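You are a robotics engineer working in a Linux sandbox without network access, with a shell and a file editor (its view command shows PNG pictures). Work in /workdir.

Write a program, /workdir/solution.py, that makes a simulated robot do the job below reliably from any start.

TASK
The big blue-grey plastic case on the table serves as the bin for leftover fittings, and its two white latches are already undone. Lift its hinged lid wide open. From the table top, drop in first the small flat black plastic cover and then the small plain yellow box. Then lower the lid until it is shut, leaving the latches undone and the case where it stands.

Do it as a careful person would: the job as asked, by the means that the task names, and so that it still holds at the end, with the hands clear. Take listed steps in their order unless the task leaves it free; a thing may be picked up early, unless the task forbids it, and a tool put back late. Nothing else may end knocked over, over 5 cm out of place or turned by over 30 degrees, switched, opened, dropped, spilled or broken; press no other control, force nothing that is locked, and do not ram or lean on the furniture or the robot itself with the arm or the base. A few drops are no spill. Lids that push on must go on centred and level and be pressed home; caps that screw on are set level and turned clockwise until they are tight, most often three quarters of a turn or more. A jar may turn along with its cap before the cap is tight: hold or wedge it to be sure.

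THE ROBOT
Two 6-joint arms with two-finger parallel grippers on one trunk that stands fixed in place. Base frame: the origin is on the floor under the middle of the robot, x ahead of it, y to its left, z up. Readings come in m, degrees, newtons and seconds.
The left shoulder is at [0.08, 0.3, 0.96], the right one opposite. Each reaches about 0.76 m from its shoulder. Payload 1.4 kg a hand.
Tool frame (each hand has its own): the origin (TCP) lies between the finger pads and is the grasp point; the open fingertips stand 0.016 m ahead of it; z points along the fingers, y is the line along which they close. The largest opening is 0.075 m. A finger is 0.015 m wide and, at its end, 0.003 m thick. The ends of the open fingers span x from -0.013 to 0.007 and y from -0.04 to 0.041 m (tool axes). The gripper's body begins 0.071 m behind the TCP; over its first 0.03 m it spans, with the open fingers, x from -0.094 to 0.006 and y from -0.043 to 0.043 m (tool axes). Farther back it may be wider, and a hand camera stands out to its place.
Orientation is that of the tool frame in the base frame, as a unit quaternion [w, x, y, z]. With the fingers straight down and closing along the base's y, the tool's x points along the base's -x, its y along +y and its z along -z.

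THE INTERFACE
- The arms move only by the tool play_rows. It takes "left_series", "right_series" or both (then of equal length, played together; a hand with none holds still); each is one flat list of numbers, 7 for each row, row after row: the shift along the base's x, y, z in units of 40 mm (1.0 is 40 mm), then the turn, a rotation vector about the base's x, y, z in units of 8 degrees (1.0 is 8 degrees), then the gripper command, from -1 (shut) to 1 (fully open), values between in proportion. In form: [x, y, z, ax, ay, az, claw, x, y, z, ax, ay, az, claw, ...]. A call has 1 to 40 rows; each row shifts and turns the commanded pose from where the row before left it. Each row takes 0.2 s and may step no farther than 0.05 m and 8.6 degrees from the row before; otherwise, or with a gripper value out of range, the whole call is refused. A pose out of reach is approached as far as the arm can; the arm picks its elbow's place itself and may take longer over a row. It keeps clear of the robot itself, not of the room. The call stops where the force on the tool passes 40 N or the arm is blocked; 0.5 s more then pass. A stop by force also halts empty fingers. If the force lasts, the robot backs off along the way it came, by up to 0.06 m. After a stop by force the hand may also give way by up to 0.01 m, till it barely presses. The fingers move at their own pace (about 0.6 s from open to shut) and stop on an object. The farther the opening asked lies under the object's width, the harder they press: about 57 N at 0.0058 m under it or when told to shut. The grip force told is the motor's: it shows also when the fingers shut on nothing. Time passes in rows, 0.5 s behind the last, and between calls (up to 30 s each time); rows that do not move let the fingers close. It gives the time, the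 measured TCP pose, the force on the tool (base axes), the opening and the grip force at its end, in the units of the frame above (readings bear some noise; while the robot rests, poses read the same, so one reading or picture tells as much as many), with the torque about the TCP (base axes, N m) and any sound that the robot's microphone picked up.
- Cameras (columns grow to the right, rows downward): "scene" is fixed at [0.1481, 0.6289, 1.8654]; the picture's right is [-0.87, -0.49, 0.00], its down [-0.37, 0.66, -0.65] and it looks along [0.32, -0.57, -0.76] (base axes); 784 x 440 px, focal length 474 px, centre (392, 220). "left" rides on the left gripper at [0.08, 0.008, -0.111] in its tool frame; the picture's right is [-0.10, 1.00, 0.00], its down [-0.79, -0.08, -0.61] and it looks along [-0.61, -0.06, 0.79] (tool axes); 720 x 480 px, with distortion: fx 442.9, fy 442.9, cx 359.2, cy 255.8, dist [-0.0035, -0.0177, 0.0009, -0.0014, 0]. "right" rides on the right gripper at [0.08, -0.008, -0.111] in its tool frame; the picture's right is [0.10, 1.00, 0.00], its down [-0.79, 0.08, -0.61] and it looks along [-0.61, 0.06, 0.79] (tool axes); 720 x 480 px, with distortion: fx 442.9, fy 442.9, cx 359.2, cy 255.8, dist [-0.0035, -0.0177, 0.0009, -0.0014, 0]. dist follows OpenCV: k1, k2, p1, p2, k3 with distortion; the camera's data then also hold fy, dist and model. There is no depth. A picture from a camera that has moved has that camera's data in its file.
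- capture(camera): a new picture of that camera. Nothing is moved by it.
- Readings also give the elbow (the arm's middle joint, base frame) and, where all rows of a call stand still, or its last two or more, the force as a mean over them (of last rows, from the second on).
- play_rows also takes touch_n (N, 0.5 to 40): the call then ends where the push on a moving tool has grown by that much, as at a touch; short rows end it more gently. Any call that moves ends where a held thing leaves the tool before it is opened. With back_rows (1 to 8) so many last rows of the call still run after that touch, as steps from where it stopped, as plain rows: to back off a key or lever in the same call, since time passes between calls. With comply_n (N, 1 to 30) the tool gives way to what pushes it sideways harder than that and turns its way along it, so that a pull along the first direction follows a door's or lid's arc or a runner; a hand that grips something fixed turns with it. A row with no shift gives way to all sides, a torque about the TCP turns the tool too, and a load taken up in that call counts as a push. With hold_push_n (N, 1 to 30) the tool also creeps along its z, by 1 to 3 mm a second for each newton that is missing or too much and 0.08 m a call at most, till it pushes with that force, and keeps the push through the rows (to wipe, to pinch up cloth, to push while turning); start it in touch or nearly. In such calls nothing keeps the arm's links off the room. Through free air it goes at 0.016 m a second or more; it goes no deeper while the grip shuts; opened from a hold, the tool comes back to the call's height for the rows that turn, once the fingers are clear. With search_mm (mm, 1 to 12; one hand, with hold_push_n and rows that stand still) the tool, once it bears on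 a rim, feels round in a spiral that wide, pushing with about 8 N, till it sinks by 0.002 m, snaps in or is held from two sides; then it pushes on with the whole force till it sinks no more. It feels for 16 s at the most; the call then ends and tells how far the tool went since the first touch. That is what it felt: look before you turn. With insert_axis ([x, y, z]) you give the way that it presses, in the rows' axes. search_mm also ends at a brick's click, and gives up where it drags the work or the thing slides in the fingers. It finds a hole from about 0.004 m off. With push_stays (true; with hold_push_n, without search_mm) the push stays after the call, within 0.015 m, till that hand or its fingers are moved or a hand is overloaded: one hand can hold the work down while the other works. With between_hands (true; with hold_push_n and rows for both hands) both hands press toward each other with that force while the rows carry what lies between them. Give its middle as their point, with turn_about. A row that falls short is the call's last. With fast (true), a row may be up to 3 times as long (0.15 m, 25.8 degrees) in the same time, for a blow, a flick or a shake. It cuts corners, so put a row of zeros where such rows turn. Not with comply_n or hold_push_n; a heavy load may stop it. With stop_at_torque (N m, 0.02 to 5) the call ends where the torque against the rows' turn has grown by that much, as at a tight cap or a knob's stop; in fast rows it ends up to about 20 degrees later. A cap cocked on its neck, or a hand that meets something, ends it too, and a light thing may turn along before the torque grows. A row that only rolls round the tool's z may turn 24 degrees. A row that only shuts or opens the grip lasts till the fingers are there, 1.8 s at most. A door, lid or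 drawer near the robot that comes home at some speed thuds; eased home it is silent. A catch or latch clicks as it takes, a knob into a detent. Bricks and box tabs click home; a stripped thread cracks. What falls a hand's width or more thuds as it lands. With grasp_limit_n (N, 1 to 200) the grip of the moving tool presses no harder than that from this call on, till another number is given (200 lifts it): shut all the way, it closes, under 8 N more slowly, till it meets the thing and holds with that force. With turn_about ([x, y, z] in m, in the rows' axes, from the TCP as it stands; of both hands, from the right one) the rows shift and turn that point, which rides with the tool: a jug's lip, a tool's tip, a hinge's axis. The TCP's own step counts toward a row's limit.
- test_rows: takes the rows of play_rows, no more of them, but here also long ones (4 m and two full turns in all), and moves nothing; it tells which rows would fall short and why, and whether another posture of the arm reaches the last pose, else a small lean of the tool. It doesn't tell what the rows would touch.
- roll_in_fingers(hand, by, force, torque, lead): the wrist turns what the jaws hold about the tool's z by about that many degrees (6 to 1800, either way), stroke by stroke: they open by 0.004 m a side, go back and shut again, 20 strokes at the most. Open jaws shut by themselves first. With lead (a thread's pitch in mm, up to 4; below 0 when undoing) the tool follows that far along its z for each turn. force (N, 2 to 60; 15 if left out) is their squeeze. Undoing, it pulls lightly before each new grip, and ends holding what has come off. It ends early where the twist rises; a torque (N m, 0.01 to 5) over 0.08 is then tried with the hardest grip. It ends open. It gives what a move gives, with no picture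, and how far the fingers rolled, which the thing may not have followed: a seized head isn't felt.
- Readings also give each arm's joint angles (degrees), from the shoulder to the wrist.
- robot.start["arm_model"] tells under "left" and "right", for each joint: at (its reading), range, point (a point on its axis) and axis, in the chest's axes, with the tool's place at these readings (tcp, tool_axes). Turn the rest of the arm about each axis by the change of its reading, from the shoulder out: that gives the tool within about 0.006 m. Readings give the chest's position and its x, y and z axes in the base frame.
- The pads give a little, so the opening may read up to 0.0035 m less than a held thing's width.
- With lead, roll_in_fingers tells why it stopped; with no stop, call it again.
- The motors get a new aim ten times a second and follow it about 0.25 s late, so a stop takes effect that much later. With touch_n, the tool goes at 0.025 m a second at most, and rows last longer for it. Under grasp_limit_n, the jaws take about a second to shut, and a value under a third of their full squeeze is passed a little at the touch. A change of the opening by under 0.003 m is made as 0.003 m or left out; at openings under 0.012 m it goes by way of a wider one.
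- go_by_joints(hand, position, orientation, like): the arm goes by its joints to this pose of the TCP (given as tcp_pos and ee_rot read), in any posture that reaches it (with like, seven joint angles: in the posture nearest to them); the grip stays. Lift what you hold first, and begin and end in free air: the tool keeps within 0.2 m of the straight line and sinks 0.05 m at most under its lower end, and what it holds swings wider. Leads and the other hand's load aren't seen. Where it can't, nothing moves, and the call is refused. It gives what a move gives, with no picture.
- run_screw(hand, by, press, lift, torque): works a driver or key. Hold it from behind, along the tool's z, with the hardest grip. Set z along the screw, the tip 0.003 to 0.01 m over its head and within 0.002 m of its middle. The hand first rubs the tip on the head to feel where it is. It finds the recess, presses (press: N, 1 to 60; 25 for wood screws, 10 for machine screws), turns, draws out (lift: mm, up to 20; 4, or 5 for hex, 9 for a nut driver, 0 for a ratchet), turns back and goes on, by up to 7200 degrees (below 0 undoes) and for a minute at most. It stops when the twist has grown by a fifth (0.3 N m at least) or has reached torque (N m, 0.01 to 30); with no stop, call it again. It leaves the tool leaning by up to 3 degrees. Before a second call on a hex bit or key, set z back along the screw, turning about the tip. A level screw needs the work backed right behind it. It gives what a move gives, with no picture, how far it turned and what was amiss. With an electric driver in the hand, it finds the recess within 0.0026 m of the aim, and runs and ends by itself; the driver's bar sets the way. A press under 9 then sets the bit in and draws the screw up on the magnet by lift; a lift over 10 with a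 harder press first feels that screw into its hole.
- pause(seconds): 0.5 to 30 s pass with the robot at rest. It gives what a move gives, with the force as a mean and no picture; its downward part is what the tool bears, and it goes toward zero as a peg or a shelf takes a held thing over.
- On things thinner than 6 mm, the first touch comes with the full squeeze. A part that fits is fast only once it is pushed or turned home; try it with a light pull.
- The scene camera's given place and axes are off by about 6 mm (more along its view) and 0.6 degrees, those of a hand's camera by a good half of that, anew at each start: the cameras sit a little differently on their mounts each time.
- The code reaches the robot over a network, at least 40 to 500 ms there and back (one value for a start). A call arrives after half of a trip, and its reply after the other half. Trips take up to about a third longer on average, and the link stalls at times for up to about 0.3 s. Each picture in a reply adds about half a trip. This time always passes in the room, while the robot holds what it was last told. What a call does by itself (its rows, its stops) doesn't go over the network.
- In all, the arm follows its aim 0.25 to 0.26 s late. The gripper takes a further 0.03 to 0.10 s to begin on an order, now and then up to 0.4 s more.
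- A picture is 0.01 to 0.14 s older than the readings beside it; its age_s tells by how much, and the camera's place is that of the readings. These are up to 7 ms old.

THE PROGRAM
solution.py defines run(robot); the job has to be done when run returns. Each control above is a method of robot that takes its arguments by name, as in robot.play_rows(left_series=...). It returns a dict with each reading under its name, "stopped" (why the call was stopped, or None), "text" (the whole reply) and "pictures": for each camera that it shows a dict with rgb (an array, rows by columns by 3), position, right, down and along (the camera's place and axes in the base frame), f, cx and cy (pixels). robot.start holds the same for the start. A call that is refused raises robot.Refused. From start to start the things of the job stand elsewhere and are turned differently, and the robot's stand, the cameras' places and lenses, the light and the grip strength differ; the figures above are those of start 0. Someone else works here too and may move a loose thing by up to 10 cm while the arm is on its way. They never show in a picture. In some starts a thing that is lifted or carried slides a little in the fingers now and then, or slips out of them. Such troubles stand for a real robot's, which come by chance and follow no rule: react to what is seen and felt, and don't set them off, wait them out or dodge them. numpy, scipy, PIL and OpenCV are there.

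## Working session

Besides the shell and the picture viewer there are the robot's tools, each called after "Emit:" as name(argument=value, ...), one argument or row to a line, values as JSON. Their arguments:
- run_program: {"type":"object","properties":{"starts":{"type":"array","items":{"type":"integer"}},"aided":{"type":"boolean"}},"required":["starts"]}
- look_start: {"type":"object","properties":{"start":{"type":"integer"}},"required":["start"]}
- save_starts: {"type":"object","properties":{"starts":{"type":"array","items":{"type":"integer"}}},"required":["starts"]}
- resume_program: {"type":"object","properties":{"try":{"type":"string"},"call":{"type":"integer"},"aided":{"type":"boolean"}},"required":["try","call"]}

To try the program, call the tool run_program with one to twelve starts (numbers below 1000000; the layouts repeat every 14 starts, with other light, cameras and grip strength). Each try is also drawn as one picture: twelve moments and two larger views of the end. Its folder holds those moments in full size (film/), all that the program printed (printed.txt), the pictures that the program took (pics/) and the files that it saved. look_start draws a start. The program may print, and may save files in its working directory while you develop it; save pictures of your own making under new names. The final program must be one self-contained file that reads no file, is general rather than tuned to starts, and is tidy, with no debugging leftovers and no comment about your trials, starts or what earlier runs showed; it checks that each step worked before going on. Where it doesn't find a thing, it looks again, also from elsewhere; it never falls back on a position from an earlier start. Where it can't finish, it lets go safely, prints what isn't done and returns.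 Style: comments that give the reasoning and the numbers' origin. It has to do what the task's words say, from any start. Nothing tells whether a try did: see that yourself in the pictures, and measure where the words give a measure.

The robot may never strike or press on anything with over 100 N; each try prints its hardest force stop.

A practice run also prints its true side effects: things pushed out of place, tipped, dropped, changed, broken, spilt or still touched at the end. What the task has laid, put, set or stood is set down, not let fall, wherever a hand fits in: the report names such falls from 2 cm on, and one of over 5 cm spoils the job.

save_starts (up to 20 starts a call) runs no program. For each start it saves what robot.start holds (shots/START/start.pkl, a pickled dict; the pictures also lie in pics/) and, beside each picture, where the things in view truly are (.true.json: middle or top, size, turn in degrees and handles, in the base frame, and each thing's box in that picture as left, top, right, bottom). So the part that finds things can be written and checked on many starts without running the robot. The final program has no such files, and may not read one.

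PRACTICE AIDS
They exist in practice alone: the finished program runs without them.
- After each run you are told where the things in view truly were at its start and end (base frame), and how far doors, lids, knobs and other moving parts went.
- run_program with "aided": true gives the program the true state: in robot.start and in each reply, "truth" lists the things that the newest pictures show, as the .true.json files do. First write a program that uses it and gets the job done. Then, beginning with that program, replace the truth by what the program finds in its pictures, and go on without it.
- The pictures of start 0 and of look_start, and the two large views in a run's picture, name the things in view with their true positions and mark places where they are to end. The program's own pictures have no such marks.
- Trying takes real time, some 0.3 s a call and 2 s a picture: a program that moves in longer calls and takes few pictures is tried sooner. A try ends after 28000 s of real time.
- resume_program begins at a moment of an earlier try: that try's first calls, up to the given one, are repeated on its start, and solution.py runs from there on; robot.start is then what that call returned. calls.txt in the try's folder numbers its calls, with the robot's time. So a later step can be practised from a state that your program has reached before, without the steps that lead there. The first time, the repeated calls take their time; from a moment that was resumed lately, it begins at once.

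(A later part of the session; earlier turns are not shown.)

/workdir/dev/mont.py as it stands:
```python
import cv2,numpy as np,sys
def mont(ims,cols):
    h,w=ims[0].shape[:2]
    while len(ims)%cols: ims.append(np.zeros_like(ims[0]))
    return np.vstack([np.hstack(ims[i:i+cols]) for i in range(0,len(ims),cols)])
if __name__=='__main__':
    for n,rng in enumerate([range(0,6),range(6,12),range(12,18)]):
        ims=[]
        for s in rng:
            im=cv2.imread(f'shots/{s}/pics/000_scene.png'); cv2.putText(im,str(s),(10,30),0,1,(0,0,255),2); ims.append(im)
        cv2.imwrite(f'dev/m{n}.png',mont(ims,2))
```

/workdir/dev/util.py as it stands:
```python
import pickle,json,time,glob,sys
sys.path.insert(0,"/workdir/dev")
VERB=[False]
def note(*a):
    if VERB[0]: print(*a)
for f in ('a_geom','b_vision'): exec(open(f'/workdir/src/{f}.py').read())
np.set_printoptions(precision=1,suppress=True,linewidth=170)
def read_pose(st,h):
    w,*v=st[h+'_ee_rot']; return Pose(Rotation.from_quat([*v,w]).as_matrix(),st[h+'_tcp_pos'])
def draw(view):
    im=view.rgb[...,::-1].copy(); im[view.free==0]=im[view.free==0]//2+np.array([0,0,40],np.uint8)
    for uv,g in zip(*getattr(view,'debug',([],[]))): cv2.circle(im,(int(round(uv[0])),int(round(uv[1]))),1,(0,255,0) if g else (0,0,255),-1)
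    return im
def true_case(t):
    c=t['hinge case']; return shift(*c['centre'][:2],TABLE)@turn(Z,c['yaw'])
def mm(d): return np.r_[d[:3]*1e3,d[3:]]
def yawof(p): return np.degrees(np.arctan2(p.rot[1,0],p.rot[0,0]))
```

```bash
cd /workdir; cat src/e_job.py; cat dev/devhooks.py; cat dev/data.py; cat dev/force.json
```

```text
# ---------------------------------------------------------------- the job

def hook(angle, out=0.0):
    tip = lid_pose(angle)((-0.015, -0.151 - out, 0.108))
    return Pose(pos=tip) @ pointing(85, 76, 90) @ shift(0.001, OPENING / 2, -FINGERTIP)


def cage(angle, out=0.0):
    return lid_pose(angle) @ shift(-0.1665 - out, -0.072, 0.114) @ pointing(5, 90, 90)


def arc(start, end):
    return np.linspace(start, end, int(abs(end - start) / 2) + 2)[1:]


HANDOVER = 24
LID_ANGLES = (*range(0, 90, 10), *range(88, 101, 2))
OVERVIEW = {"left": shift(-0.26, -0.05, 0.22) @ pointing(0, 40, 0),
            "right": shift(0.03, -0.42, 0.19) @ pointing(80, 25, 0)}
SEARCH = [(0.03, -0.29), (-0.05, -0.23), (0.15, -0.25), (-0.03, -0.38), (-0.15, -0.28), (0.27, -0.2),
          (0.12, -0.35), (-0.26, -0.12), (0.29, -0.05)]
SQUEEZE = 12


class Job:
    def __init__(self, robot):
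        self.robot, self.estimate = robot, Estimate()
        self.arms = {hand: Arm(robot, self.estimate, hand) for hand in BASES}
        self.left, self.right = self.arms["left"], self.arms["right"]
        self.case = self.estimate.case
        self.lid = 0
        self.bearer = None
        self.calibrated = {"scene"}
        self.on_table, self.in_case = {}, []
        self.rng = np.random.default_rng(0)

    # ---- seeing

    def picture(self, name):
        """A new view from this camera, with the robot's own parts masked."""
        at_rest = self.robot.pause(seconds=0.5)
        for arm in self.arms.values():
            arm.read(at_rest)
        reply = self.robot.capture(camera=name)
        truths(reply)  #DBG
        own = self.arms.get(name)
        view = View(reply["pictures"][name], name, own and own.q)
        if name not in self.calibrated and self.estimate.see_fingers(view, own.opening):
            self.calibrated.add(name)
        self.estimate.correct(view)
        for arm in self.arms.values():
            for part in arm_parts(arm.hand, arm.angles(), arm.opening, arm is own):
                view.hide(part)
        keep(self, view, reply)  #DBG
        return view

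    def sees_case(self, view, lid_angles=None):
        """Whether the view shows the case with its lid at one of these angles; if so, note which."""
        before = view.name != "scene" and self.case().inv() @ self.arms[view.name].pose()  #DBG
        angle = self.estimate.see_case(view, [self.lid] if lid_angles is None else lid_angles)
        note("LOOK", len(SHOTS), view.name, "seen", angle, "true", lidnow(), before and mm(before.step_to(self.case().inv() @ self.arms[view.name].pose()))); save(view)  #DBG
        if angle is not None:
            self.lid = angle
        return angle is not None

    def look_at(self, target, hands=BASES):
        """A view of this point from whichever of these hands sees it best, or None if none can."""
        options = {hand: viewpoint(hand, target, self.scenery(), self.rng) for hand in hands}
        hand = min(options, key=lambda hand: options[hand][0])
        if options[hand][0] == np.inf:
            return None
        arm = self.take_turn(hand)
        arm.grip = OPENING
        self.go(arm, options[hand][1])
        return self.picture(hand)

    def survey(self, arm, lid_angles=None):
        """See the case with this hand's camera, from other places if need be."""
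        self.go_by_case(arm, OVERVIEW[arm.hand])
        if self.sees_case(self.picture(arm.hand), lid_angles):
            return
        for u in (-0.12, 0, -0.19):
            view = self.look_at(self.case()((u, -0.14, 0.11)), [arm.hand])
            if view and self.sees_case(view, lid_angles):
                return
        raise Trouble(f"the {arm.hand} hand's camera does not make out the case")

    def measure_lid(self):
        """Find how far the lid is open, with both hands away from it."""
        self.estimate.loosen_case()
        self.park(self.left)
        self.park(self.right)
        if not self.sees_case(self.picture("scene"), LID_ANGLES):
            self.survey(self.left, LID_ANGLES)

    # ---- getting about

    def scenery(self):
        return placed(self.case(), open_case(self.lid) if self.lid > 80 else case_body() + case_lid(self.lid))

    def go(self, arm, goal, load=(), **options):
        """Swing to these joint angles, above all that may stand on the table and clear of the case."""
        points = np.vstack([hand_points(max(arm.opening, arm.grip)), *load])
        obstacles = self.scenery() + [layer(0.1)] + arm_boxes(OTHER[arm.hand], self.arms[OTHER[arm.hand]].q)
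        arm.swing(route(arm.hand, arm.angles(), goal, points, obstacles), **options)

    def go_by_case(self, arm, pose):
        arm.grip = OPENING
        self.go(arm, inverse(arm.hand, self.case() @ pose))

    def park(self, arm):
        if abs(arm.angles() - PARKED[arm.hand]).max() > 10:
            self.go(arm, PARKED[arm.hand])

    def take_turn(self, hand):
        """One arm works over the table at a time."""
        self.park(self.arms[OTHER[hand]])
        return self.arms[hand]

    def find_case(self):
        for arm in self.arms.values():
            arm.slide(shift(0, 0, 0.1) @ arm.pose())
            arm.swing([PARKED[arm.hand]])
        for name in ("scene", "right", "left", "scene"):
            if name in self.arms:
                self.arms[name].swing([PARKED[name] * (-0.7, 1, 1, 1, 1, 1)])
            view = self.picture(name)
            self.estimate.restart_case(spot_case(view))
            seen = self.sees_case(view)
            if name in self.arms:
                self.arms[name].swing([PARKED[name]])
            if seen:
                return
        raise Trouble("the case is not to be seen")

    # ---- the lid

    def hook_angle(self):
        _, v, z = (self.case().inv() @ self.right.pose())((0, -OPENING / 2, FINGERTIP)) - HINGE
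        return np.degrees(np.arctan2(z, -v)) - 1.3

    def lead(self, arm, hold, start, end, pace):
        arm.follow(inverse(arm.hand, self.case() @ hold(arc(start, end))), pace=pace)
        note("lead", arm.hand, hold.__name__, round(start, 1), round(end, 1), mm((self.case() @ hold(end)).step_to(arm.pose())), arm.force, "hook", round(self.hook_angle(), 1))  #DBG

    def lift_by_tab(self, lid_angles):
        """Put the right hand's lower finger under the tab and lift the lid to the handover.

        Returns the angle that the arm had to be asked for to get there."""
        right = self.right
        self.go_by_case(right, hook(max(self.lid, 8), 0.1))
        seen = 0
        for below, out in ((-1, 0.075), (1.5, 0.035)):
            right.slide(self.case() @ hook(self.lid - below, out))
            seen += self.sees_case(self.picture("right"), lid_angles)
        if not seen:
            raise Trouble("the lid's tab is not to be made out")
        asked = self.lid - 2.1
        right.slide(self.case() @ hook(asked), pace=0.01)
        right.settle(self.case() @ hook(asked))
        while (missing := HANDOVER - self.hook_angle()) > 1:
            if asked - self.hook_angle() > 25:
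                self.lower_hook(asked, self.lid)
                raise Trouble("the lid does not give way")
            step = min(missing, 8)
            self.lead(right, hook, asked, asked + step, 0.01)
            asked += step
        return asked

    def lower_hook(self, start, end):
        """Lower the right hand until its finger is free of the tab at the end angle; draw it out."""
        self.lead(self.right, hook, start, end + 6, 0.01)
        self.lead(self.right, hook, end + 6, end - 2.1, 0.005)
        self.right.settle(self.case() @ hook(end - 2.1), 0.003)
        self.right.slide(self.case() @ hook(end - 1.5, 0.04), pace=0.015)
        self.right.slide(self.case() @ hook(max(end, 4), 0.09))

    def enter_cage(self):
        """Put the left fingers round the lid's edge, and feel with a light pinch that it is there."""
        left = self.left
        left.slide(self.case() @ cage(self.lid), pace=0.015)
        left.set_grip(0, grasp_limit_n=5)
        found = 0.014 < left.opening < 0.036
        note("CAGE", left.opening, left.force)  #DBG
        left.set_grip(0.042)
        if not found:
            self.leave_cage(self.lid)
        return found

    def leave_cage(self, angle):
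        self.left.set_grip(OPENING)
        self.left.slide(self.case() @ cage(angle, 0.09))

    def raise_from_shut(self):
        """Lift the lid by its tab and hand it over to the left hand; False if that fails."""
        self.survey(self.right)
        self.survey(self.left)
        self.go_by_case(self.left, cage(HANDOVER, 0.08))
        self.sees_case(self.picture("left"))
        asked = self.lift_by_tab([0])
        self.lid = self.hook_angle()
        self.sees_case(self.picture("left"), [0, *self.lid + np.arange(-6, 5, 2)])
        if self.lid == 0 or not self.enter_cage():
            self.lower_hook(asked, 0)
            return False
        handover, self.lid = self.lid, self.lid + 10
        self.lead(self.left, cage, handover, self.lid, 0.01)
        self.lead(self.right, hook, asked, handover - 4, 0.01)
        self.right.slide(self.case() @ hook(handover - 4, 0.08))
        return True

    def reach_lid(self):
        """Take a lid that stands open into the left hand; False if that fails."""
        self.park(self.right)
        self.survey(self.left)
        self.lid = min(self.lid, WIDE_OPEN - 3)
        self.go_by_case(self.left, cage(self.lid, 0.08))
        return self.enter_cage()

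    def open_lid(self):
        for _ in range(3):
            if self.raise_from_shut() if self.lid < HANDOVER else self.reach_lid():
                self.lead(self.left, cage, self.lid, WIDE_OPEN - 1, 0.015)
                self.lid = WIDE_OPEN - 1
                self.leave_cage(self.lid)
            self.measure_lid()
            if self.lid > 90:
                return
        raise Trouble("the lid does not stay open")

    def lower_from_open(self):
        """Lower the lid with the left hand, take it over by its tab and ease it home."""
        self.survey(self.right)
        if not self.reach_lid():
            return
        self.lead(self.left, cage, self.lid, HANDOVER, 0.015)
        self.left.set_grip(OPENING)
        self.lid = HANDOVER - 6
        self.estimate.loosen_case()
        asked = self.lift_by_tab(self.lid + np.arange(-3, 4))
        self.leave_cage(HANDOVER)
        self.lower_hook(asked, 0)
        self.lid = 0

    def press_lid(self):
        """Press the lid home with the back of the right hand's lower finger."""
        on_top = self.case() @ shift(0, 0.03, 0.022) @ hook(0)
        self.go(self.right, inverse("right", shift(0, 0, 0.06) @ on_top))
        self.right.slide(shift(0, 0, -0.05) @ on_top, pace=0.01)
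        note("PRESS", mm(on_top.step_to(self.right.pose())), self.right.force)  #DBG
        self.right.slide(shift(0, 0, 0.06) @ on_top)

    def shut_lid(self):
        for _ in range(4):
            if self.lid > HANDOVER:
                self.lower_from_open()
            else:
                self.press_lid()
            self.measure_lid()
            if self.lid < HANDOVER:
                self.survey(self.right, [0, 1, 2, 4, 7, 10, 15, 20])
                self.park(self.right)
            if self.lid == 0:
                return
        raise Trouble("the lid does not shut")

    # ---- the two things

    def find(self, thing, near=None):
        """Note where the thing rests on the table; False if it is nowhere to be seen."""
        places = [self.case()((u, v, 0.02)) for u, v in SEARCH]
        if near is None:
            glimpse = spot_thing(self.picture("scene"), thing, self.scenery())
            near = glimpse and glimpse.box.pose.pos
            note("GLIMPSE", thing.name, glimpse and (glimpse.sure, thing_error(self, thing, glimpse.box)))  #DBG
        if near is not None:
            places.insert(0, near)
        visited = []
        while places and len(visited) < 24:
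            place = places.pop(0)
            if any(np.linalg.norm(place - other) < 0.02 for other in visited):
                continue
            visited.append(place)
            view = self.look_at(place)
            if view is None:
                continue
            self.sees_case(view)
            seen = spot_thing(view, thing, self.scenery())
            note("FIND", thing.name, place * 1e3, seen and (seen.sure, thing_error(self, thing, seen.box))); save(view)  #DBG
            if seen and seen.sure:
                self.on_table[thing] = seen.box
                return True
            if seen:
                places.insert(0, seen.box.pose.pos)
        return False

    def around(self, thing):
        """What a hand has to keep clear of when it reaches for this thing."""
        return self.scenery() + [b for other, b in self.on_table.items() if other != thing]

    def choose_grasp(self, thing):
        """The grasp that is easiest, counting also how well that hand can then put the thing in."""
        plans = []
        for hand in BASES:
            for grasp in grasps(hand, self.on_table[thing], self.around(thing)):
                spot = spot_in_case(hand, grasp.held, grasp.width, self.case(), self.scenery() + self.in_case)
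                note("   plan", hand, round(grasp.cost * 1e3), round(spot.cost * 1e3), grasp.way[0], spot.way[0])  #DBG
                if spot.cost < 1:
                    plans.append((grasp, spot))
        return min(plans, key=lambda plan: plan[0].cost + plan[1].cost, default=(None, None))

    def reach(self, thing, grasp):
        """Bring the fingers to the thing. Returns the pose there, or None if it has moved."""
        arm, resting = self.take_turn(grasp.hand), self.on_table[thing]
        arm.grip = grasp.opening
        self.go(arm, grasp.way[-1])
        arm.swing(grasp.way[-2:1:-1], 3)
        view = self.picture(arm.hand)
        seen = examine(view, thing, resting, 0.01)
        moved = resting.pose.step_to(seen.box.pose)
        note("PRE", seen.sure, mm(moved), thing_error(self, thing, seen.box)); save(view)  #DBG
        if not seen.sure or np.linalg.norm(moved[:3]) > 0.02 or abs(moved[5]) > 12:
            arm.swing(grasp.way[3:], 3)
            return None
        goal = seen.box.pose @ resting.pose.inv() @ grasp.pose
        arm.slide(goal @ shift(0, 0, -0.025), pace=0.015)
        arm.slide(goal @ shift(0, 0, -0.008), pace=0.01)
        arm.settle(goal @ shift(0, 0, -0.008), 0.002)
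        arm.settle(goal)
        return goal

    def pull_clear(self, thing):
        """Drag a flat thing out from what hems it in, under the shut fingertips."""
        resting, obstacles = self.on_table[thing], self.around(thing)
        pull = best_pull(resting, [self.case().pos] + [b.pose.pos for b in self.on_table.values()], obstacles)
        if pull is None:
            return
        plan = min((touch(hand, resting, pull, obstacles) for hand in BASES), key=lambda plan: plan.cost)
        if plan.cost > 1:
            return
        arm, goal = self.arms[plan.hand], self.reach(thing, plan)
        if goal is None:
            return
        pressing = shift(0, 0, -0.015) @ goal
        arm.slide(pressing, pace=0.005)
        note("PUSHING", mm(goal.step_to(arm.pose())), arm.force); self.picture(arm.hand)  #DBG
        arm.follow(inverse(arm.hand, straight(pressing, shift(*pull) @ pressing)), pace=0.005)
        note("PULL", pull * 1e3, mm(goal.step_to(arm.pose())), arm.force)  #DBG
        self.picture(arm.hand); note("PULLED", true_in_case(thing))  #DBG
        self.lift(arm, hand_points(0), obstacles)

    def lift(self, arm, points, obstacles):
        """Rise to the height of travel: directly if that is free, else back along the fingers first."""
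        ways = [way_out(arm.hand, arm.pose(), back, points) for back in (0, 0.03, 0.06)]
        costs = tightness(arm.hand, np.array(ways), points, obstacles) + (0, 0.005, 0.01)
        arm.swing(ways[costs.argmin()][1:], 3, pace=0.025)

    def carry(self, thing, grasp, spot):
        """Take the thing from where the fingers are round it into the case, and let go of it there."""
        arm, load = self.arms[grasp.hand], surface(grasp.held)
        arm.set_grip(0, grasp_limit_n=SQUEEZE)
        note("GRIP", arm.opening, grasp.width, arm.force)  #DBG
        legs = (lambda: self.lift(arm, np.r_[hand_points(grasp.width), load], self.around(thing)),
                lambda: self.go(arm, spot.way[-1], [load], step=3, pace=0.025),
                lambda: arm.swing(spot.way[-2::-1], 2, pace=0.015))
        with suppress(Stopped):
            for leg in legs:
                if abs(arm.opening - grasp.width) < 0.007:
                    leg()
        last_place = (arm.pose() @ grasp.held.pose).pos
        self.picture(arm.hand); note("PUT", self.case().inv()(last_place) * 1e3, mm(forward(arm.hand, spot.way[0]).step_to(arm.pose())), arm.opening, arm.force, true_in_case(thing))  #DBG
        arm.set_grip(grasp.width + RELEASE)
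        self.lift(arm, hand_points(arm.grip), self.around(thing))
        return last_place

    def stow(self, thing):
        near = self.on_table[thing].pose.pos if thing in self.on_table else None
        over_case, pulls = False, 0
        for _ in range(10):
            if not self.find(thing, near):
                break
            over_case, resting = False, self.on_table[thing]
            near = resting.pose.pos
            grasp, spot = self.choose_grasp(thing)
            if (grasp is None or grasp.cost > 0.04) and resting.half[2] < 0.025 and pulls < 2:
                pulls += 1
                self.pull_clear(thing)
                continue
            if grasp is None:
                raise Trouble(f"no hand can get round the {thing.name}")
            if self.reach(thing, grasp) is None:
                continue
            near = self.carry(thing, grasp, spot) * (1, 1, 0) + (TABLE + 0.02) * Z
            over_case = (abs(self.case().inv()(near)[:2]) < (0.187, 0.137)).all()
            if over_case:
                view = self.look_at(near)
                note("LIES", true_in_case(thing), view and lies_in_case(view, thing, self.case()))  #DBG
                break
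        if not over_case:
            raise Trouble(f"the {thing.name} could not be found and held")
        del self.on_table[thing]
        self.in_case.append(Box(Pose(pos=near), np.array([0.035, 0.035, 0.02]), 0, False))


def run(robot):
    job = Job(robot)
    try:
        job.find_case()
        job.open_lid()
        job.find(YELLOW_BOX)
        job.stow(COVER)
        job.stow(YELLOW_BOX)
        job.shut_lid()
    finally:
        dump()  #DBG
import pickle, os, json
np.set_printoptions(precision=1,suppress=True,linewidth=170)
LAG=[]; SHOTS=[]; TRUTH={}
FORCE=json.load(open('/workdir/dev/force.json'))
_log=open('log.txt','w')
def note(*a): print(*a,file=_log,flush=True)
def mm(d): return np.r_[d[:3]*1e3,d[3:]]
def draw(view):
    im=view.rgb[...,::-1].copy(); im[view.free==0]=im[view.free==0]//4*3+np.array([0,0,20],np.uint8)
    dbg=getattr(view,'debug',([],[]))
    if getattr(view,'fits',None): dbg=max(view.fits,key=lambda f:f[0])[1]
    for uv,g in zip(*dbg): cv2.circle(im,(int(round(uv[0])),int(round(uv[1]))),1,(0,255,0) if g else (0,0,255),-1)
    return im
def save(view):
    if view is not None: cv2.imwrite(f'v{len(SHOTS):02d}{"t" if getattr(view,"fits",None) else ""}.jpg',draw(view))
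def truths(rep):
    for t in rep.get('truth') or []: TRUTH[t['name']]=t
def lidnow(): return TRUTH.get('hinge case lid',{}).get('now')
def keep(job,view,reply):
    pic=dict(reply['pictures'][view.name]); pic['rgb']=cv2.imencode('.png',np.asarray(pic['rgb']))[1]
    SHOTS.append(dict(pic=pic,name=view.name,q=view.q,state=job.estimate.state.copy(),spread=job.estimate.spread.copy(),lid=job.lid,
        arms={h:(a.q,a.opening) for h,a in job.arms.items()},truth=dict(TRUTH)))
    cv2.imwrite(f'v{len(SHOTS):02d}.jpg',np.asarray(view.rgb)[...,::-1])
def _true(thing):
    t=TRUTH.get({'black':'stay cover','yellow':'bit box'}[thing.colour]); c=TRUTH.get('hinge case')
    if t and c: return (shift(*c['centre'][:2],TABLE)@turn(Z,c['yaw'])).inv()@shift(*t['centre'])@turn(Z,t['yaw']),t
    return None,None
def thing_error(job,thing,b):
    p,t=_true(thing); r=job.case().inv()@b.pose
    return (str(b.half*1e3),str(r.pos*1e3),round(yaw_of(r)))+(() if p is None else ('err',str((r.pos-p.pos)*1e3),round((yaw_of(r)-yaw_of(p)+90)%180-90),t['tilt']))
def true_in_case(thing):
    p,t=_true(thing); return p and (str(p.pos*1e3),round(yaw_of(p)),t['tilt'],t['foot_top_z'])
def dump(): pickle.dump(dict(shots=SHOTS,lag=LAG),open('log.pkl','wb'))
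exec(open('/workdir/dev/util.py').read())
for f in ('c_plan',): exec(open(f'/workdir/src/{f}.py').read())
def load(run):
    return pickle.load(open(f'/workdir/runs/{run}/log.pkl','rb'))
def view_of(s,state=None):
    pic=dict(s['pic']); pic['rgb']=cv2.imdecode(pic['rgb'],cv2.IMREAD_COLOR)
    v=View(pic,s['name'],s['q']); e=Estimate(); st=s['state'] if state is None else state
    n=min(len(st),len(e.state)); e.state[:n]=st[:n]; e.correct(v)
    for h,(q,o) in s['arms'].items():
        for part in arm_parts(h,q+e.offsets(h),o,h==s['name']): v.hide(part)
    return v,e
def true_lid(s): return s['truth'].get('hinge case lid',{}).get('now')
{}
```

```bash
cd /workdir; cat dev/util.py; cat dev/lg.sh; cat dev/show.py; ls runs/010_start0; bash dev/lg.sh 010 | head -150
```

```text
import pickle,json,time,glob,sys
sys.path.insert(0,"/workdir/dev")
VERB=[False]
def note(*a):
    if VERB[0]: print(*a)
for f in ('a_geom','b_vision'): exec(open(f'/workdir/src/{f}.py').read())
np.set_printoptions(precision=1,suppress=True,linewidth=170)
def read_pose(st,h):
    w,*v=st[h+'_ee_rot']; return Pose(Rotation.from_quat([*v,w]).as_matrix(),st[h+'_tcp_pos'])
def draw(view):
    im=view.rgb[...,::-1].copy(); im[view.free==0]=im[view.free==0]//2+np.array([0,0,40],np.uint8)
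    for uv,g in zip(*getattr(view,'debug',([],[]))): cv2.circle(im,(int(round(uv[0])),int(round(uv[1]))),1,(0,255,0) if g else (0,0,255),-1)
    return im
def true_case(t):
    c=t['hinge case']; return shift(*c['centre'][:2],TABLE)@turn(Z,c['yaw'])
def mm(d): return np.r_[d[:3]*1e3,d[3:]]
def yawof(p): return np.degrees(np.arctan2(p.rot[1,0],p.rot[0,0]))
# lg.sh run: short log
for d in /workdir/runs/$1*; do echo "== $(basename $d)"; grep -v "   cand\|   plan\|   fits\|   settle\|^lead\|^[a-z]*_[a-z_ ]*:\|^chest" $d/log.txt | sed "s/np.True_/T/;s/np.False_/F/;s/'//g;s/  */ /g;s/\[ /[/g" | awk '/^LOOK/{printf "L%s%s:%.4s/%s ",$2,substr($3,1,1),$5,$7; l=1; next} {if(l)print ""; l=0; print substr($0,1,150)} END{print ""}'; cat $d/printed.txt; done
import cv2,sys,numpy as np
sys.path.insert(0,'/workdir/dev')
from mont import mont
# show.py cols scale files...
cols=int(sys.argv[1]); sc=float(sys.argv[2]); ims=[]
for f in sys.argv[3:]:
    im=cv2.imread(f); c=np.zeros((480,784,3),np.uint8)
    if im.shape[0]>480 or im.shape[1]>784:
        k=min(480/im.shape[0],784/im.shape[1]); im=cv2.resize(im,None,fx=k,fy=k,interpolation=cv2.INTER_AREA)
    c[:im.shape[0],:im.shape[1]]=im[:480,:784]
    c=cv2.resize(c,None,fx=sc,fy=sc,interpolation=cv2.INTER_AREA if sc<1 else cv2.INTER_CUBIC)
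    cv2.putText(c,'/'.join(f.split('/')[-3:]).replace('/pics','').replace('/film',''),(4,14),0,0.45,(0,255,255),1); ims.append(c)
cv2.imwrite('/workdir/dev/z.png',mont(ims,cols))
calls.txt
film
film.png
log.pkl
log.txt
pics
printed.txt
solution.py
v01.jpg
v02.jpg
v03.jpg
v04.jpg
v05.jpg
v06.jpg
v07.jpg
v08.jpg
v09.jpg
v10.jpg
v10t.jpg
v11.jpg
v12.jpg
v12t.jpg
v13.jpg
v13t.jpg
v14.jpg
v14t.jpg
v15.jpg
v15t.jpg
v16.jpg
v16t.jpg
v17.jpg
v17t.jpg
v18.jpg
v18t.jpg
v19.jpg
v20.jpg
v20t.jpg
v21.jpg
v21t.jpg
v22.jpg
v23.jpg
v24.jpg
v24t.jpg
v25.jpg
v25t.jpg
v26.jpg
v27.jpg
v28.jpg
v29.jpg
v30.jpg
v31.jpg
v32.jpg
v33.jpg
== 010_start0
L1s:0/-0.0 L2r:0/-0.0 L3l:0/-0.0 L4l:0/-0.0 L5r:0/-0.0 L6r:0/-0.0 L7l:24.5/24.0 
CAGE 0.0265 [-1.9 0.1 0.2]
L8s:96/95.8 
GLIMPSE yellow box (T, ([21. 15. 39.], [-51.8 -227.3 37.1], 35, err, [1.8 -0. -1.9], 5, 0))
L10r:96/95.8 
FIND yellow box [423.7 -60.6 917.1] (T, ([21. 15. 39.], [-52.6 -228.5 39.5], 30, err, [1. -1.3 0.5], 0, 0))
GLIMPSE black cover (T, ([40. 8. 20.], [250.9 -490.3 20.8], 135, err, [263. -139.2 12.8], -70, 0))
L12r:None/95.8 
FIND black cover [552.1 -440.6 900.8] (T, ([40. 8. 20.], [284.3 -377.3 19.8], 61, err, [296.4 -26.2 11.8], 36, 0))
PRE False [18.2 -4.9 1. 0. 0. -0.5] ([40. 8. 20.], [302.5 -372.2 20.8], 60, err, [314.6 -21.2 12.8], 35, 0)
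L14r:None/95.8 
FIND black cover [638.1 -360. 899.8] (False, ([40. 8. 20.], [243.9 -394.5 19.3], -178, err, [256. -43.5 11.3], -23, 0))
L15r:None/95.8 
FIND black cover [594.5 -354.5 899.3] (False, ([40. 20. 8.], [224.5 -468.2 9.2], 141, err, [236.6 -117.1 1.2], -64, 0))
L16r:None/95.8 
FIND black cover [540.5 -408.2 889.2] (False, ([40. 20. 8.], [216.9 -478.2 6.4], 142, err, [229. -127.1 -1.6], -63, 0))
L17r:96/95.8 
FIND black cover [462.9 -156. 900. ] (T, ([40. 20. 8.], [-8.7 -354.4 9.5], 25, err, [3.4 -3.4 1.5], 0, 0))
PRE True [-1.2 8. 1.2 0. 0. 0.4] ([40. 20. 8.], [-13.7 -348.1 10.7], 25, err, [-1.6 2.9 2.7], 0, 0)
GRIP 0.0398 0.04 [-1.3 1.9 0.8]
STOP clock: 168.0
left joints allow a turn about the tools z of: [170.0, -60.0]
stopped in row 10 (left hand): the held thing left the tool; the commanded pose is now the measured one
PUT [-8.9 -350.2 120. ] [-245.1 -260.1 80.8 -10.3 -3.9 11.5] 0.0112 [-0.4 -0.4 -0.4] ([-5.8 -357.9 8. ], -165, 0, [0.88, 0.896])
L20r:96/95.8 
FIND black cover [399.4 -187.9 900. ] (T, ([40. 20. 8.], [-3.1 -361.6 8.9], -165, err, [2.7 -3.7 0.9], 0, 0))
PRE True [0.1 7.7 1.6 0. 0. 0.1] ([40. 20. 8.], [-6.9 -354.8 10.5], -165, err, [-1.1 3. 2.5], 0, 0)
GRIP 0.0398 0.039999999999999994 [-2.3 1.2 0.9]
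PUT [50.7 -59.8 31. ] [-4.6 3.4 -5.2 0.5 0.3 -0.2] 0.0398 [-6.1 2.5 -1.6] ([53.9 -61.3 30. ], 166, 1, [0.902, 0.919])
LIES ([53.4 -60.4 16. ], 169, 3, [0.885, 0.906]) None
L24r:96/95.8 
FIND yellow box [422.8 -61.2 919.5] (T, ([21. 15. 39.], [-53. -229.4 40.1], 30, err, [0.5 -2.2 1.1], 0, 0))
PRE True [-1.8 -0.7 1.3 0. 0. -0.5] ([21. 15. 39.], [-54.2 -230.9 41.5], 29, err, [-0.7 -3.7 2.5], -1, 0)
GRIP 0.0419 0.042 [1.6 -0.4 2.2]
PUT [-14.7 62.3 63.3] [-2.6 -4. -2.3 -0.2 -0.2 -0.3] 0.0419 [-5.7 -5.9 -0.2] ([-14.8 59.6 57. ], -109, 60, [0.899, 0.975])
LIES ([29.2 43.4 31. ], -177, 74, [0.885, 0.936]) None
L28r:96/95.8 L29l:96/95.8 
CAGE 0.0265 [-2.3 -1.8 -0.8]
L30r:16/15.8 L31r:16/15.7 L32s:0/-0.0 L33r:0/-0.0 
solution.py:679: RuntimeWarning: invalid value encountered in arcsin
  elevation = np.degrees(np.arcsin(-sight[:, 2]))
== 010_start1
L1s:0/-0.0 L2r:0/-0.0 L3l:0/-0.0 L4l:0/-0.0 L5r:0/-0.0 L6r:0/-0.0 L7l:24.5/23.8 
CAGE 0.0266 [-0.9 -0.8 -0.7]
L8s:96/96.8 
GLIMPSE yellow box (T, ([21. 15. 39.], [-53.2 -231.5 39.1], -159, err, [0.3 -4.2 0.1], -9, 0))
L10r:96/96.8 
FIND yellow box [419.8 -15.7 919.1] (T, ([21. 15. 39.], [-55.2 -229.6 41.9], 31, err, [-1.6 -2.4 2.9], 1, 0))
GLIMPSE black cover (T, ([40. 8. 20.], [-177.2 -95.3 20. ], 90, err, [-147.1 246.6 12. ], -12, 0))
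L12l:96/96.8 
FIND black cover [380.1 165. 900. ] (T, ([40. 20. 8.], [-114.6 -112.9 11.3], -180, err, [-84.5 228.9 3.3], 78, 0))
PRE False [23.1 35.1 2.6 0. 0. 0.6] ([40. 20. 8.], [-111.8 -71. 14. ], -179, err, [-81.6 270.9 6. ], 79, 0)
L14l:96/96.8 
FIND black cover [424.2 117.8 891.3] (False, ([40. 8. 20.], [11.7 -103. 20.4], 176, err, [41.8 238.9 12.4], 74, 0))
L15l:96/96.8 
FIND black cover [539. 64.7 900.4] (False, ([40. 8. 20.], [11.3 -104.3 21.5], 178, err, [41.4 237.5 13.5], 76, 0))
L16r:96/96.8 
FIND black cover [463. -107.5 900. ] (T, ([40. 20. 8.], [-29.2 -345.4 11.9], 101, err, [0.9 -3.5 3.9], -1, 0))
PRE True [-2.7 3. -1.7 0. 0. -0.1] ([40. 20. 8.], [-33. -344.1 10.2], 101, err, [-2.9 -2.2 2.2], -1, 0)
GRIP 0.0397 0.04 [-0.8 -0.6 3.8]
PUT [-119.1 4.1 67.3] [-2.8 2.1 4.7 0.1 -0.3 -0.3] 0.0394 [-5.4 -5.7 -1.2] ([-120.6 8.9 56. ], 5, 48, [0.907, 0.964])
LIES ([-118.5 55.2 21. ], -3, 169, [0.885, 0.916]) None
L20l:None/96.8 
FIND yellow box [419.8 -12.1 921.9] (T, ([21. 15. 39.], [-55.7 -226.8 39.8], 30, err, [-2.2 0.4 0.8], 0, 0))
PRE True [-2.9 -2. 1.1 0. 0. -0.7] ([21. 15. 39.], [-57.2 -230. 41. ], 29, err, [-3.7 -2.8 2. ], -1, 0)
GRIP 0.0419 0.04200000000000001 [4.1 0.5 1.5]
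PUT [8.8 28.7 60.4] [-3.9 0.4 -2.6 -0.5 0.7 -0.2] 0.0419 [-4.7 -4. -1.1] ([4.6 28.1 53. ], -50, 78, [0.901, 0.964])
LIES ([2.8 43.2 31. ], -40, 77, [0.885, 0.938]) None
L24r:96/96.8 L25l:96/96.8 
CAGE 0.0234 [-3. 1.4 0.2]
L26r:18/17.6 L27r:18/17.4 L28s:0/-0.0 L29r:0/-0.0 
== 010_start19
L1s:0/-0.0 L2r:0/-0.0 L3l:0/-0.0 L4l:None/-0.0 L5r:0/-0.0 L6r:None/-0.0 L7l:25.2/24.7 
CAGE 0.0267 [-2.2 0.5 -0.1]
L8s:94/94.7 
GLIMPSE yellow box (T, ([21. 15. 39.], [-52. -228. 37.4], 34, err, [1.6 -0.7 -1.6], 4, 0))
L10r:94/94.7 
FIND yellow box [412.6 -66.2 917.4] (T, ([21. 15. 39.], [-55.6 -230.6 42.9], 29, err, [-2. -3.4 3.9], -1, 0))
GLIMPSE black cover (T, ([40. 8. 20.], [-198.6 233. 20.1], 110, err, [-320.3 477.9 12.1], -70, 0))
L12l:94/94.7 
FIND black cover [519.9 405.9 900.1] (T, ([40. 8. 20.], [-187.4 241.9 22.4], 112, err, [-309.2 486.9 14.4], -68, 0))
PRE True [1.5 -23.9 6.7 0. 0. -0.3] ([40. 8. 20.], [-174. 222.1 29.1], 112, err, [-295.8 467. 21.1], -68, 0)
L14l:None/94.7 
FIND black cover [529.7 409.8 902.4] (False, ([40. 20. 8.], [-205.8 241.4 8. ], 112, err, [-327.6 486.3 -0. ], -68, 0))
L15l:None/94.7 
FIND black cover [513.6 418.7 888. ] (False, ([40. 8. 20.], [-193.5 234. 20.3], 112, err, [-315.2 478.9 12.3], -68, 0))
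L16r:94/94.7 
FIND black cover [447.2 -158.9 900. ] (T, ([40. 20. 8.], [121.1 -248.8 10.3], 179, err, [-0.7 -3.9 2.3], -1, 0))
PRE True [0.2 -0.4 2.1 0. 0. -0. ] ([40. 20. 8.], [121.5 -249. 12.4], 179, err, [-0.3 -4.1 4.4], -1, 0)
PUSHING [1.7 0.1 2.6 0.2 -1.2 0. ] [5. 1.2 7.9]
PULL [-70. 0. 0.] [-48.7 3.3 2.4 1.5 -5.1 -0. ] [4.8 0.9 5.8]
PULLED ([80.4 -265.3 8. ], 0, 0, [0.88, 0.896])
L20r:94/94.7 
FIND black cover [545.9 -169.7 890.3] (T, ([40. 20. 8.], [79.3 -266.6 9.7], 180, err, [-1.1 -1.3 1.7], 0, 0))
PRE True [3.9 -0.6 2.8 0. 0. 0.1] ([40. 20. 8.], [83. -265.1 12.5], -180, err, [2.6 0.3 4.5], 0, 0)
GRIP 0.0405 0.039999999999999994 [-6. 7.3 0.3]
PUT [28.9 -32.4 36.6] [-3. 3. 1.2 0.2 0.1 0. ] 0.0405 [-5.2 1.8 -1.1] ([29.8 -33.6 34. ], -5, 1, [0.905, 0.923])
LIES ([28.8 -31.9 18. ], -6, 7, [0.885, 0.91]) None
L24r:94/94.7 
FIND yellow box [405.3 -65.6 922.9] (T, ([21. 15. 39.], [-59.4 -229.1 42.6], 30, err, [-5.8 -1.8 3.6], 0, 0))
PRE True [1.5 0.3 -1.6 0. 0. -1. ] ([21. 15. 39.], [-58.3 -228. 41. ], 29, err, [-4.7 -0.8 2. ], -1, 0)
GRIP 0.0418 0.042 [-0.7 -0.7 -0.2]
PUT [-17.8 64.5 63.7] [0.4 -3.2 -1.7 -0.3 0.7 -0.1] 0.0418 [-5.4 -6.1 -1. ] ([-14.2 64.6 59. ], -114, 59, [0.901, 0.977])
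LIES ([56.1 42.8 20. ], -149, 90, [0.885, 0.915]) None
L28r:94/94.8 L29l:94/94.8 
CAGE 0.0265 [-1.3 -0.8 0.2]
L30r:18/17.3 L31r:18/17.2 L32s:0/-0.0 L33r:0/-0.0 
== 010_start2
L1s:0/-0.0 L2r:0/-0.0 L3l:0/-0.0 L4l:0/-0.0 L5r:0/-0.0 L6r:0/-0.0 L7l:24.5/24.2 
CAGE 0.0266 [-1.5 0.8 0.1]
L8s:96/95.5 
GLIMPSE yellow box (T, ([21. 15. 39.], [-51.7 -230. 37.9], 28, err, [1.9 -2.8 -1.1], -2, 0))
L10r:96/95.5 
FIND yellow box [409.5 -21.7 917.9] (T, ([21. 15. 39.], [-53.7 -228.3 38.2], -150, err, [-0.2 -1.1 -0.8], 0, 0))
GLIMPSE black cover (T, ([40. 8. 20.], [-206.4 255.7 20.2], 113, err, [-193.7 581.7 12.2], 71, 0))
L12l:None/95.5 
FIND black cover [523.2 476.1 900.2] (False, ([40. 20. 8.], [-201. 249.7 8.7], 113, err, [-188.3 575.7 0.7], 71, 0))
L13r:96/95.5 
FIND black cover [448.5 -114. 900. ] (False, ([40. 20. 8.], [-9.8 -324.8 7.7], 42, err, [2.9 1.2 -0.3], 0, 0))
L14r:None/95.5 
FIND black cover [396. -121.8 887.7] (False, ([40. 20. 8.], [-9.1 -325.3 8.6], 42, err, [3.6 0.7 0.6], 0, 0))
L15r:96/95.5 
FIND black cover [410.3 -21.6 900. ] (False, ([40. 8. 20.], [-123.6 -331.9 20.7], 74, err, [-110.9 -5.9 12.7], 32, 0))
L16r:96/95.5 
FIND black cover [294.5 -68.7 900.7] (False, ([40. 20. 8.], [-5.5 -422.6 9.2], 156, err, [7.2 -96.6 1.2], -66, 0))
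L17r:None/95.5 
FIND black cover [349.6 -207.4 889.2] (False, ([40. 20. 8.], [-7.1 -333.9 9.7], 41, err, [5.5 -7.9 1.7], -1, 0))
L18r:None/95.5 
FIND black cover [572.2 -140.7 900. ] (False, ([40. 8. 20.], [13.8 -329.3 22.2], 43, err, [26.5 -3.3 14.2], 1, 0))
L19r:96/95.5 
FIND black cover [414. -137.1 902.2] (False, ([40. 20. 8.], [-7.4 -326.2 9.8], 41, err, [5.2 -0.2 1.8], -1, 0))
L20r:96/95.5 
FIND black cover [351. -160.8 900. ] (T, ([40. 20. 8.], [-11.5 -329. 8.9], 42, err, [1.2 -3. 0.9], 0, 0))
PRE True [0.5 5.5 4.3 0. 0. 0.7] ([40. 20. 8.], [-13.9 -324. 13.2], 43, err, [-1.2 2. 5.2], 1, 0)
GRIP 0.04 0.039999999999999994 [1.1 -3.5 0.2]
PUT [15.9 -57.2 47. ] [-0.5 0.4 7.1 -0.3 -0.7 0.1] 0.04 [0.1 0.1 1.8] ([22.3 -58.7 44. ], -58, 8, [0.913, 0.935])
LIES ([30.7 -49.2 13. ], -32, 0, [0.885, 0.901]) None
L24r:96/95.5 
FIND yellow box [407.9 -18.2 918.2] (T, ([21. 15. 39.], [-53.1 -228.2 38.7], 31, err, [0.5 -1. -0.3], 1, 0))
PRE True [-0.4 0. 0. 0. 0. -0.9] ([21. 15. 39.], [-53.4 -228.4 38.7], 30, err, [0.2 -1.2 -0.3], 0, 0)
GRIP 0.0418 0.042 [0.7 0.3 1.9]
PUT [-122.4 65.8 63.1] [-2.6 -1.9 -3.1 -0.7 0.3 0. ] 0.0418 [-5.7 -7.3 -1.7] ([-122.7 66.6 59. ], 84, 60, [0.9, 0.977])
LIES ([-124.8 34.2 37. ], 92, 73, [0.885, 0.949]) None
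L28r:96/95.6 L29l:96/95.6 
CAGE 0.0266 [-0.9 0.9 -0.1]
L30r:17/16.9 L31r:17/16.7 L32s:0/-0.0 L33r:0/-0.0 
solution.py:679: RuntimeWarning: invalid value encountered in arcsin
  elevation = np.degrees(np.arcsin(-sight[:, 2]))
== 010_start3
```

```bash
cd /workdir; cat shots/0/pics/*scene*.true.json 2>/dev/null | head -c 4000; ls shots/0 shots/0/pics
```

```text
{"time_s": 0.0, "things": [{"name": "hinge case lid", "centre": [0.57, 0.109, 0.994], "handles": [[0.492, -0.025, 0.993]], "moves": "turns", "axis": [-0.87, 0.5, 0.0], "pivot": [0.644, 0.238, 0.981], "now": -0.0, "shut_open": [0.0, 100.0], "box": [261, 182, 446, 353]}, {"name": "stay cover", "centre": [0.384, -0.188, 0.888], "size": [0.08, 0.04, 0.016], "yaw": 175.0, "tilt": 0, "foot_top_z": [0.88, 0.896], "box": [453, 220, 485, 244]}, {"name": "hinge case", "centre": [0.57, 0.11, 0.93], "size": [0.39, 0.29, 0.1], "yaw": -30.0, "tilt": 0, "foot_top_z": [0.88, 0.98], "box": [263, 231, 444, 374]}, {"name": "bit box", "centre": [0.41, -0.06, 0.919], "size": [0.042, 0.03, 0.078], "yaw": -180.0, "tilt": 0, "foot_top_z": [0.88, 0.958], "box": [430, 237, 451, 264]}, {"name": "hinge case right latch", "centre": [0.574, -0.103, 0.952], "handles": [[0.565, -0.118, 0.945]], "moves": "turns", "axis": [0.87, -0.5, 0.0], "pivot": [0.594, -0.069, 0.954], "now": 80.0, "shut_open": [0.0, 80.0], "box": [383, 197, 404, 217]}, {"name": "hinge case left latch", "centre": [0.384, 0.007, 0.952], "handles": [[0.375, -0.008, 0.945]], "moves": "turns", "axis": [0.87, -0.5, 0.0], "pivot": [0.403, 0.041, 0.954], "now": 80.0, "shut_open": [0.0, 80.0], "box": [428, 255, 451, 279]}, {"name": "socket parts drawer", "centre": [0.524, 0.107, 0.749], "handles": [[0.338, 0.107, 0.752]], "moves": "slides", "axis": [-1.0, 0.0, 0.0], "now": 0.0, "shut_open":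 [0.0, 0.372]}, {"name": "pipe bender lever", "centre": [0.532, 0.542, 0.945], "handles": [[0.505, 0.425, 0.945]], "moves": "turns", "axis": [0.0, 0.0, 1.0], "pivot": [0.64, 0.69, 0.94], "now": 0.0, "shut_open": [0.0, 100.0], "box": [239, 369, 312, 440]}, {"name": "last length of the pipe in the bender", "centre": [0.58, 0.524, 0.92], "moves": "turns", "axis": [0.0, 0.0, 1.0], "pivot": [0.58, 0.596, 0.92], "now": 0.0, "shut_open": [0.0, 30.0], "box": [209, 389, 255, 440]}, {"name": "breakers drawer", "centre": [0.524, 0.562, 0.749], "handles": [[0.338, 0.562, 0.752]], "moves": "slides", "axis": [-1.0, 0.0, 0.0], "now": 0.0, "shut_open": [0.0, 0.372]}, {"name": "insulating tape", "centre": [0.79, -0.11, 0.889], "size": [0.062, 0.062, 0.019], "yaw": -90.0, "tilt": 0, "foot_top_z": [0.88, 0.899], "box": [319, 185, 340, 199]}]}shots/0:
pics
start.pkl

shots/0/pics:
000_left.json
000_left.png
000_left.true.json
000_right.json
000_right.png
000_right.true.json
000_scene.json
000_scene.png
000_scene.true.json
```

```bash
cd /workdir; python3 dev/show.py 3 0.62 runs/010_start2/v13t.jpg runs/010_start2/v14t.jpg runs/010_start2/v15t.jpg runs/010_start2/v17t.jpg runs/010_start2/v20t.jpg runs/010_start2/v21t.jpg runs/010_start0/v12t.jpg runs/010_start1/v12t.jpg runs/010_start19/v12t.jpg
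```

```text
(no output)
```

View /workdir/dev/z.png

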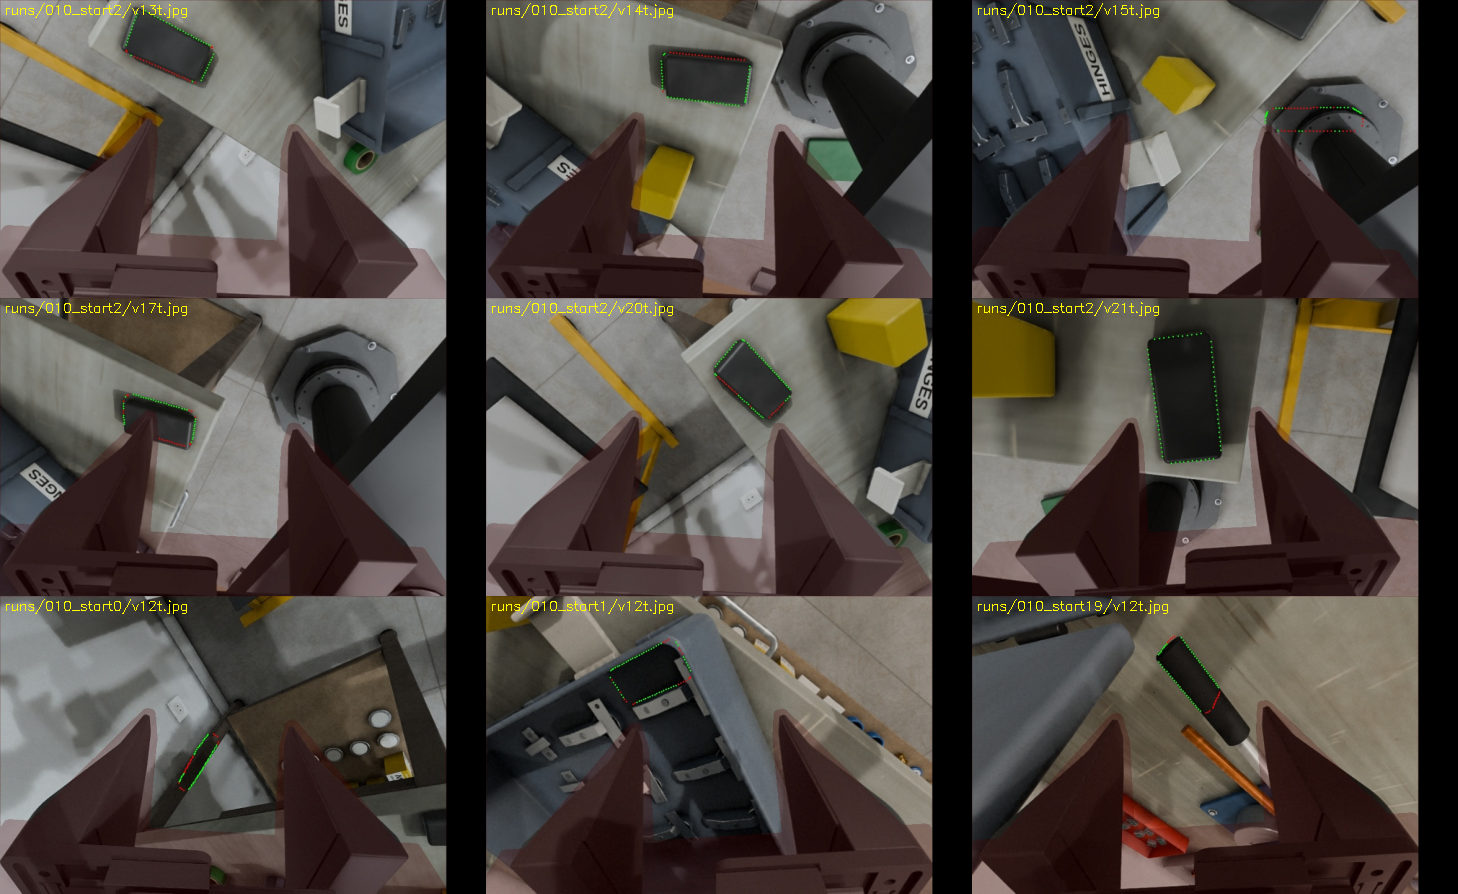

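```bash
cd /workdir; python3 dev/show.py 3 0.62 runs/010_start0/v23.jpg runs/010_start1/v19.jpg runs/010_start19/v23.jpg runs/010_start2/v23.jpg runs/010_start0/v27.jpg runs/010_start1/v23.jpg runs/010_start0/v08.jpg runs/010_start1/v08.jpg runs/010_start19/v08.jpg
```

```text
(no output)
```

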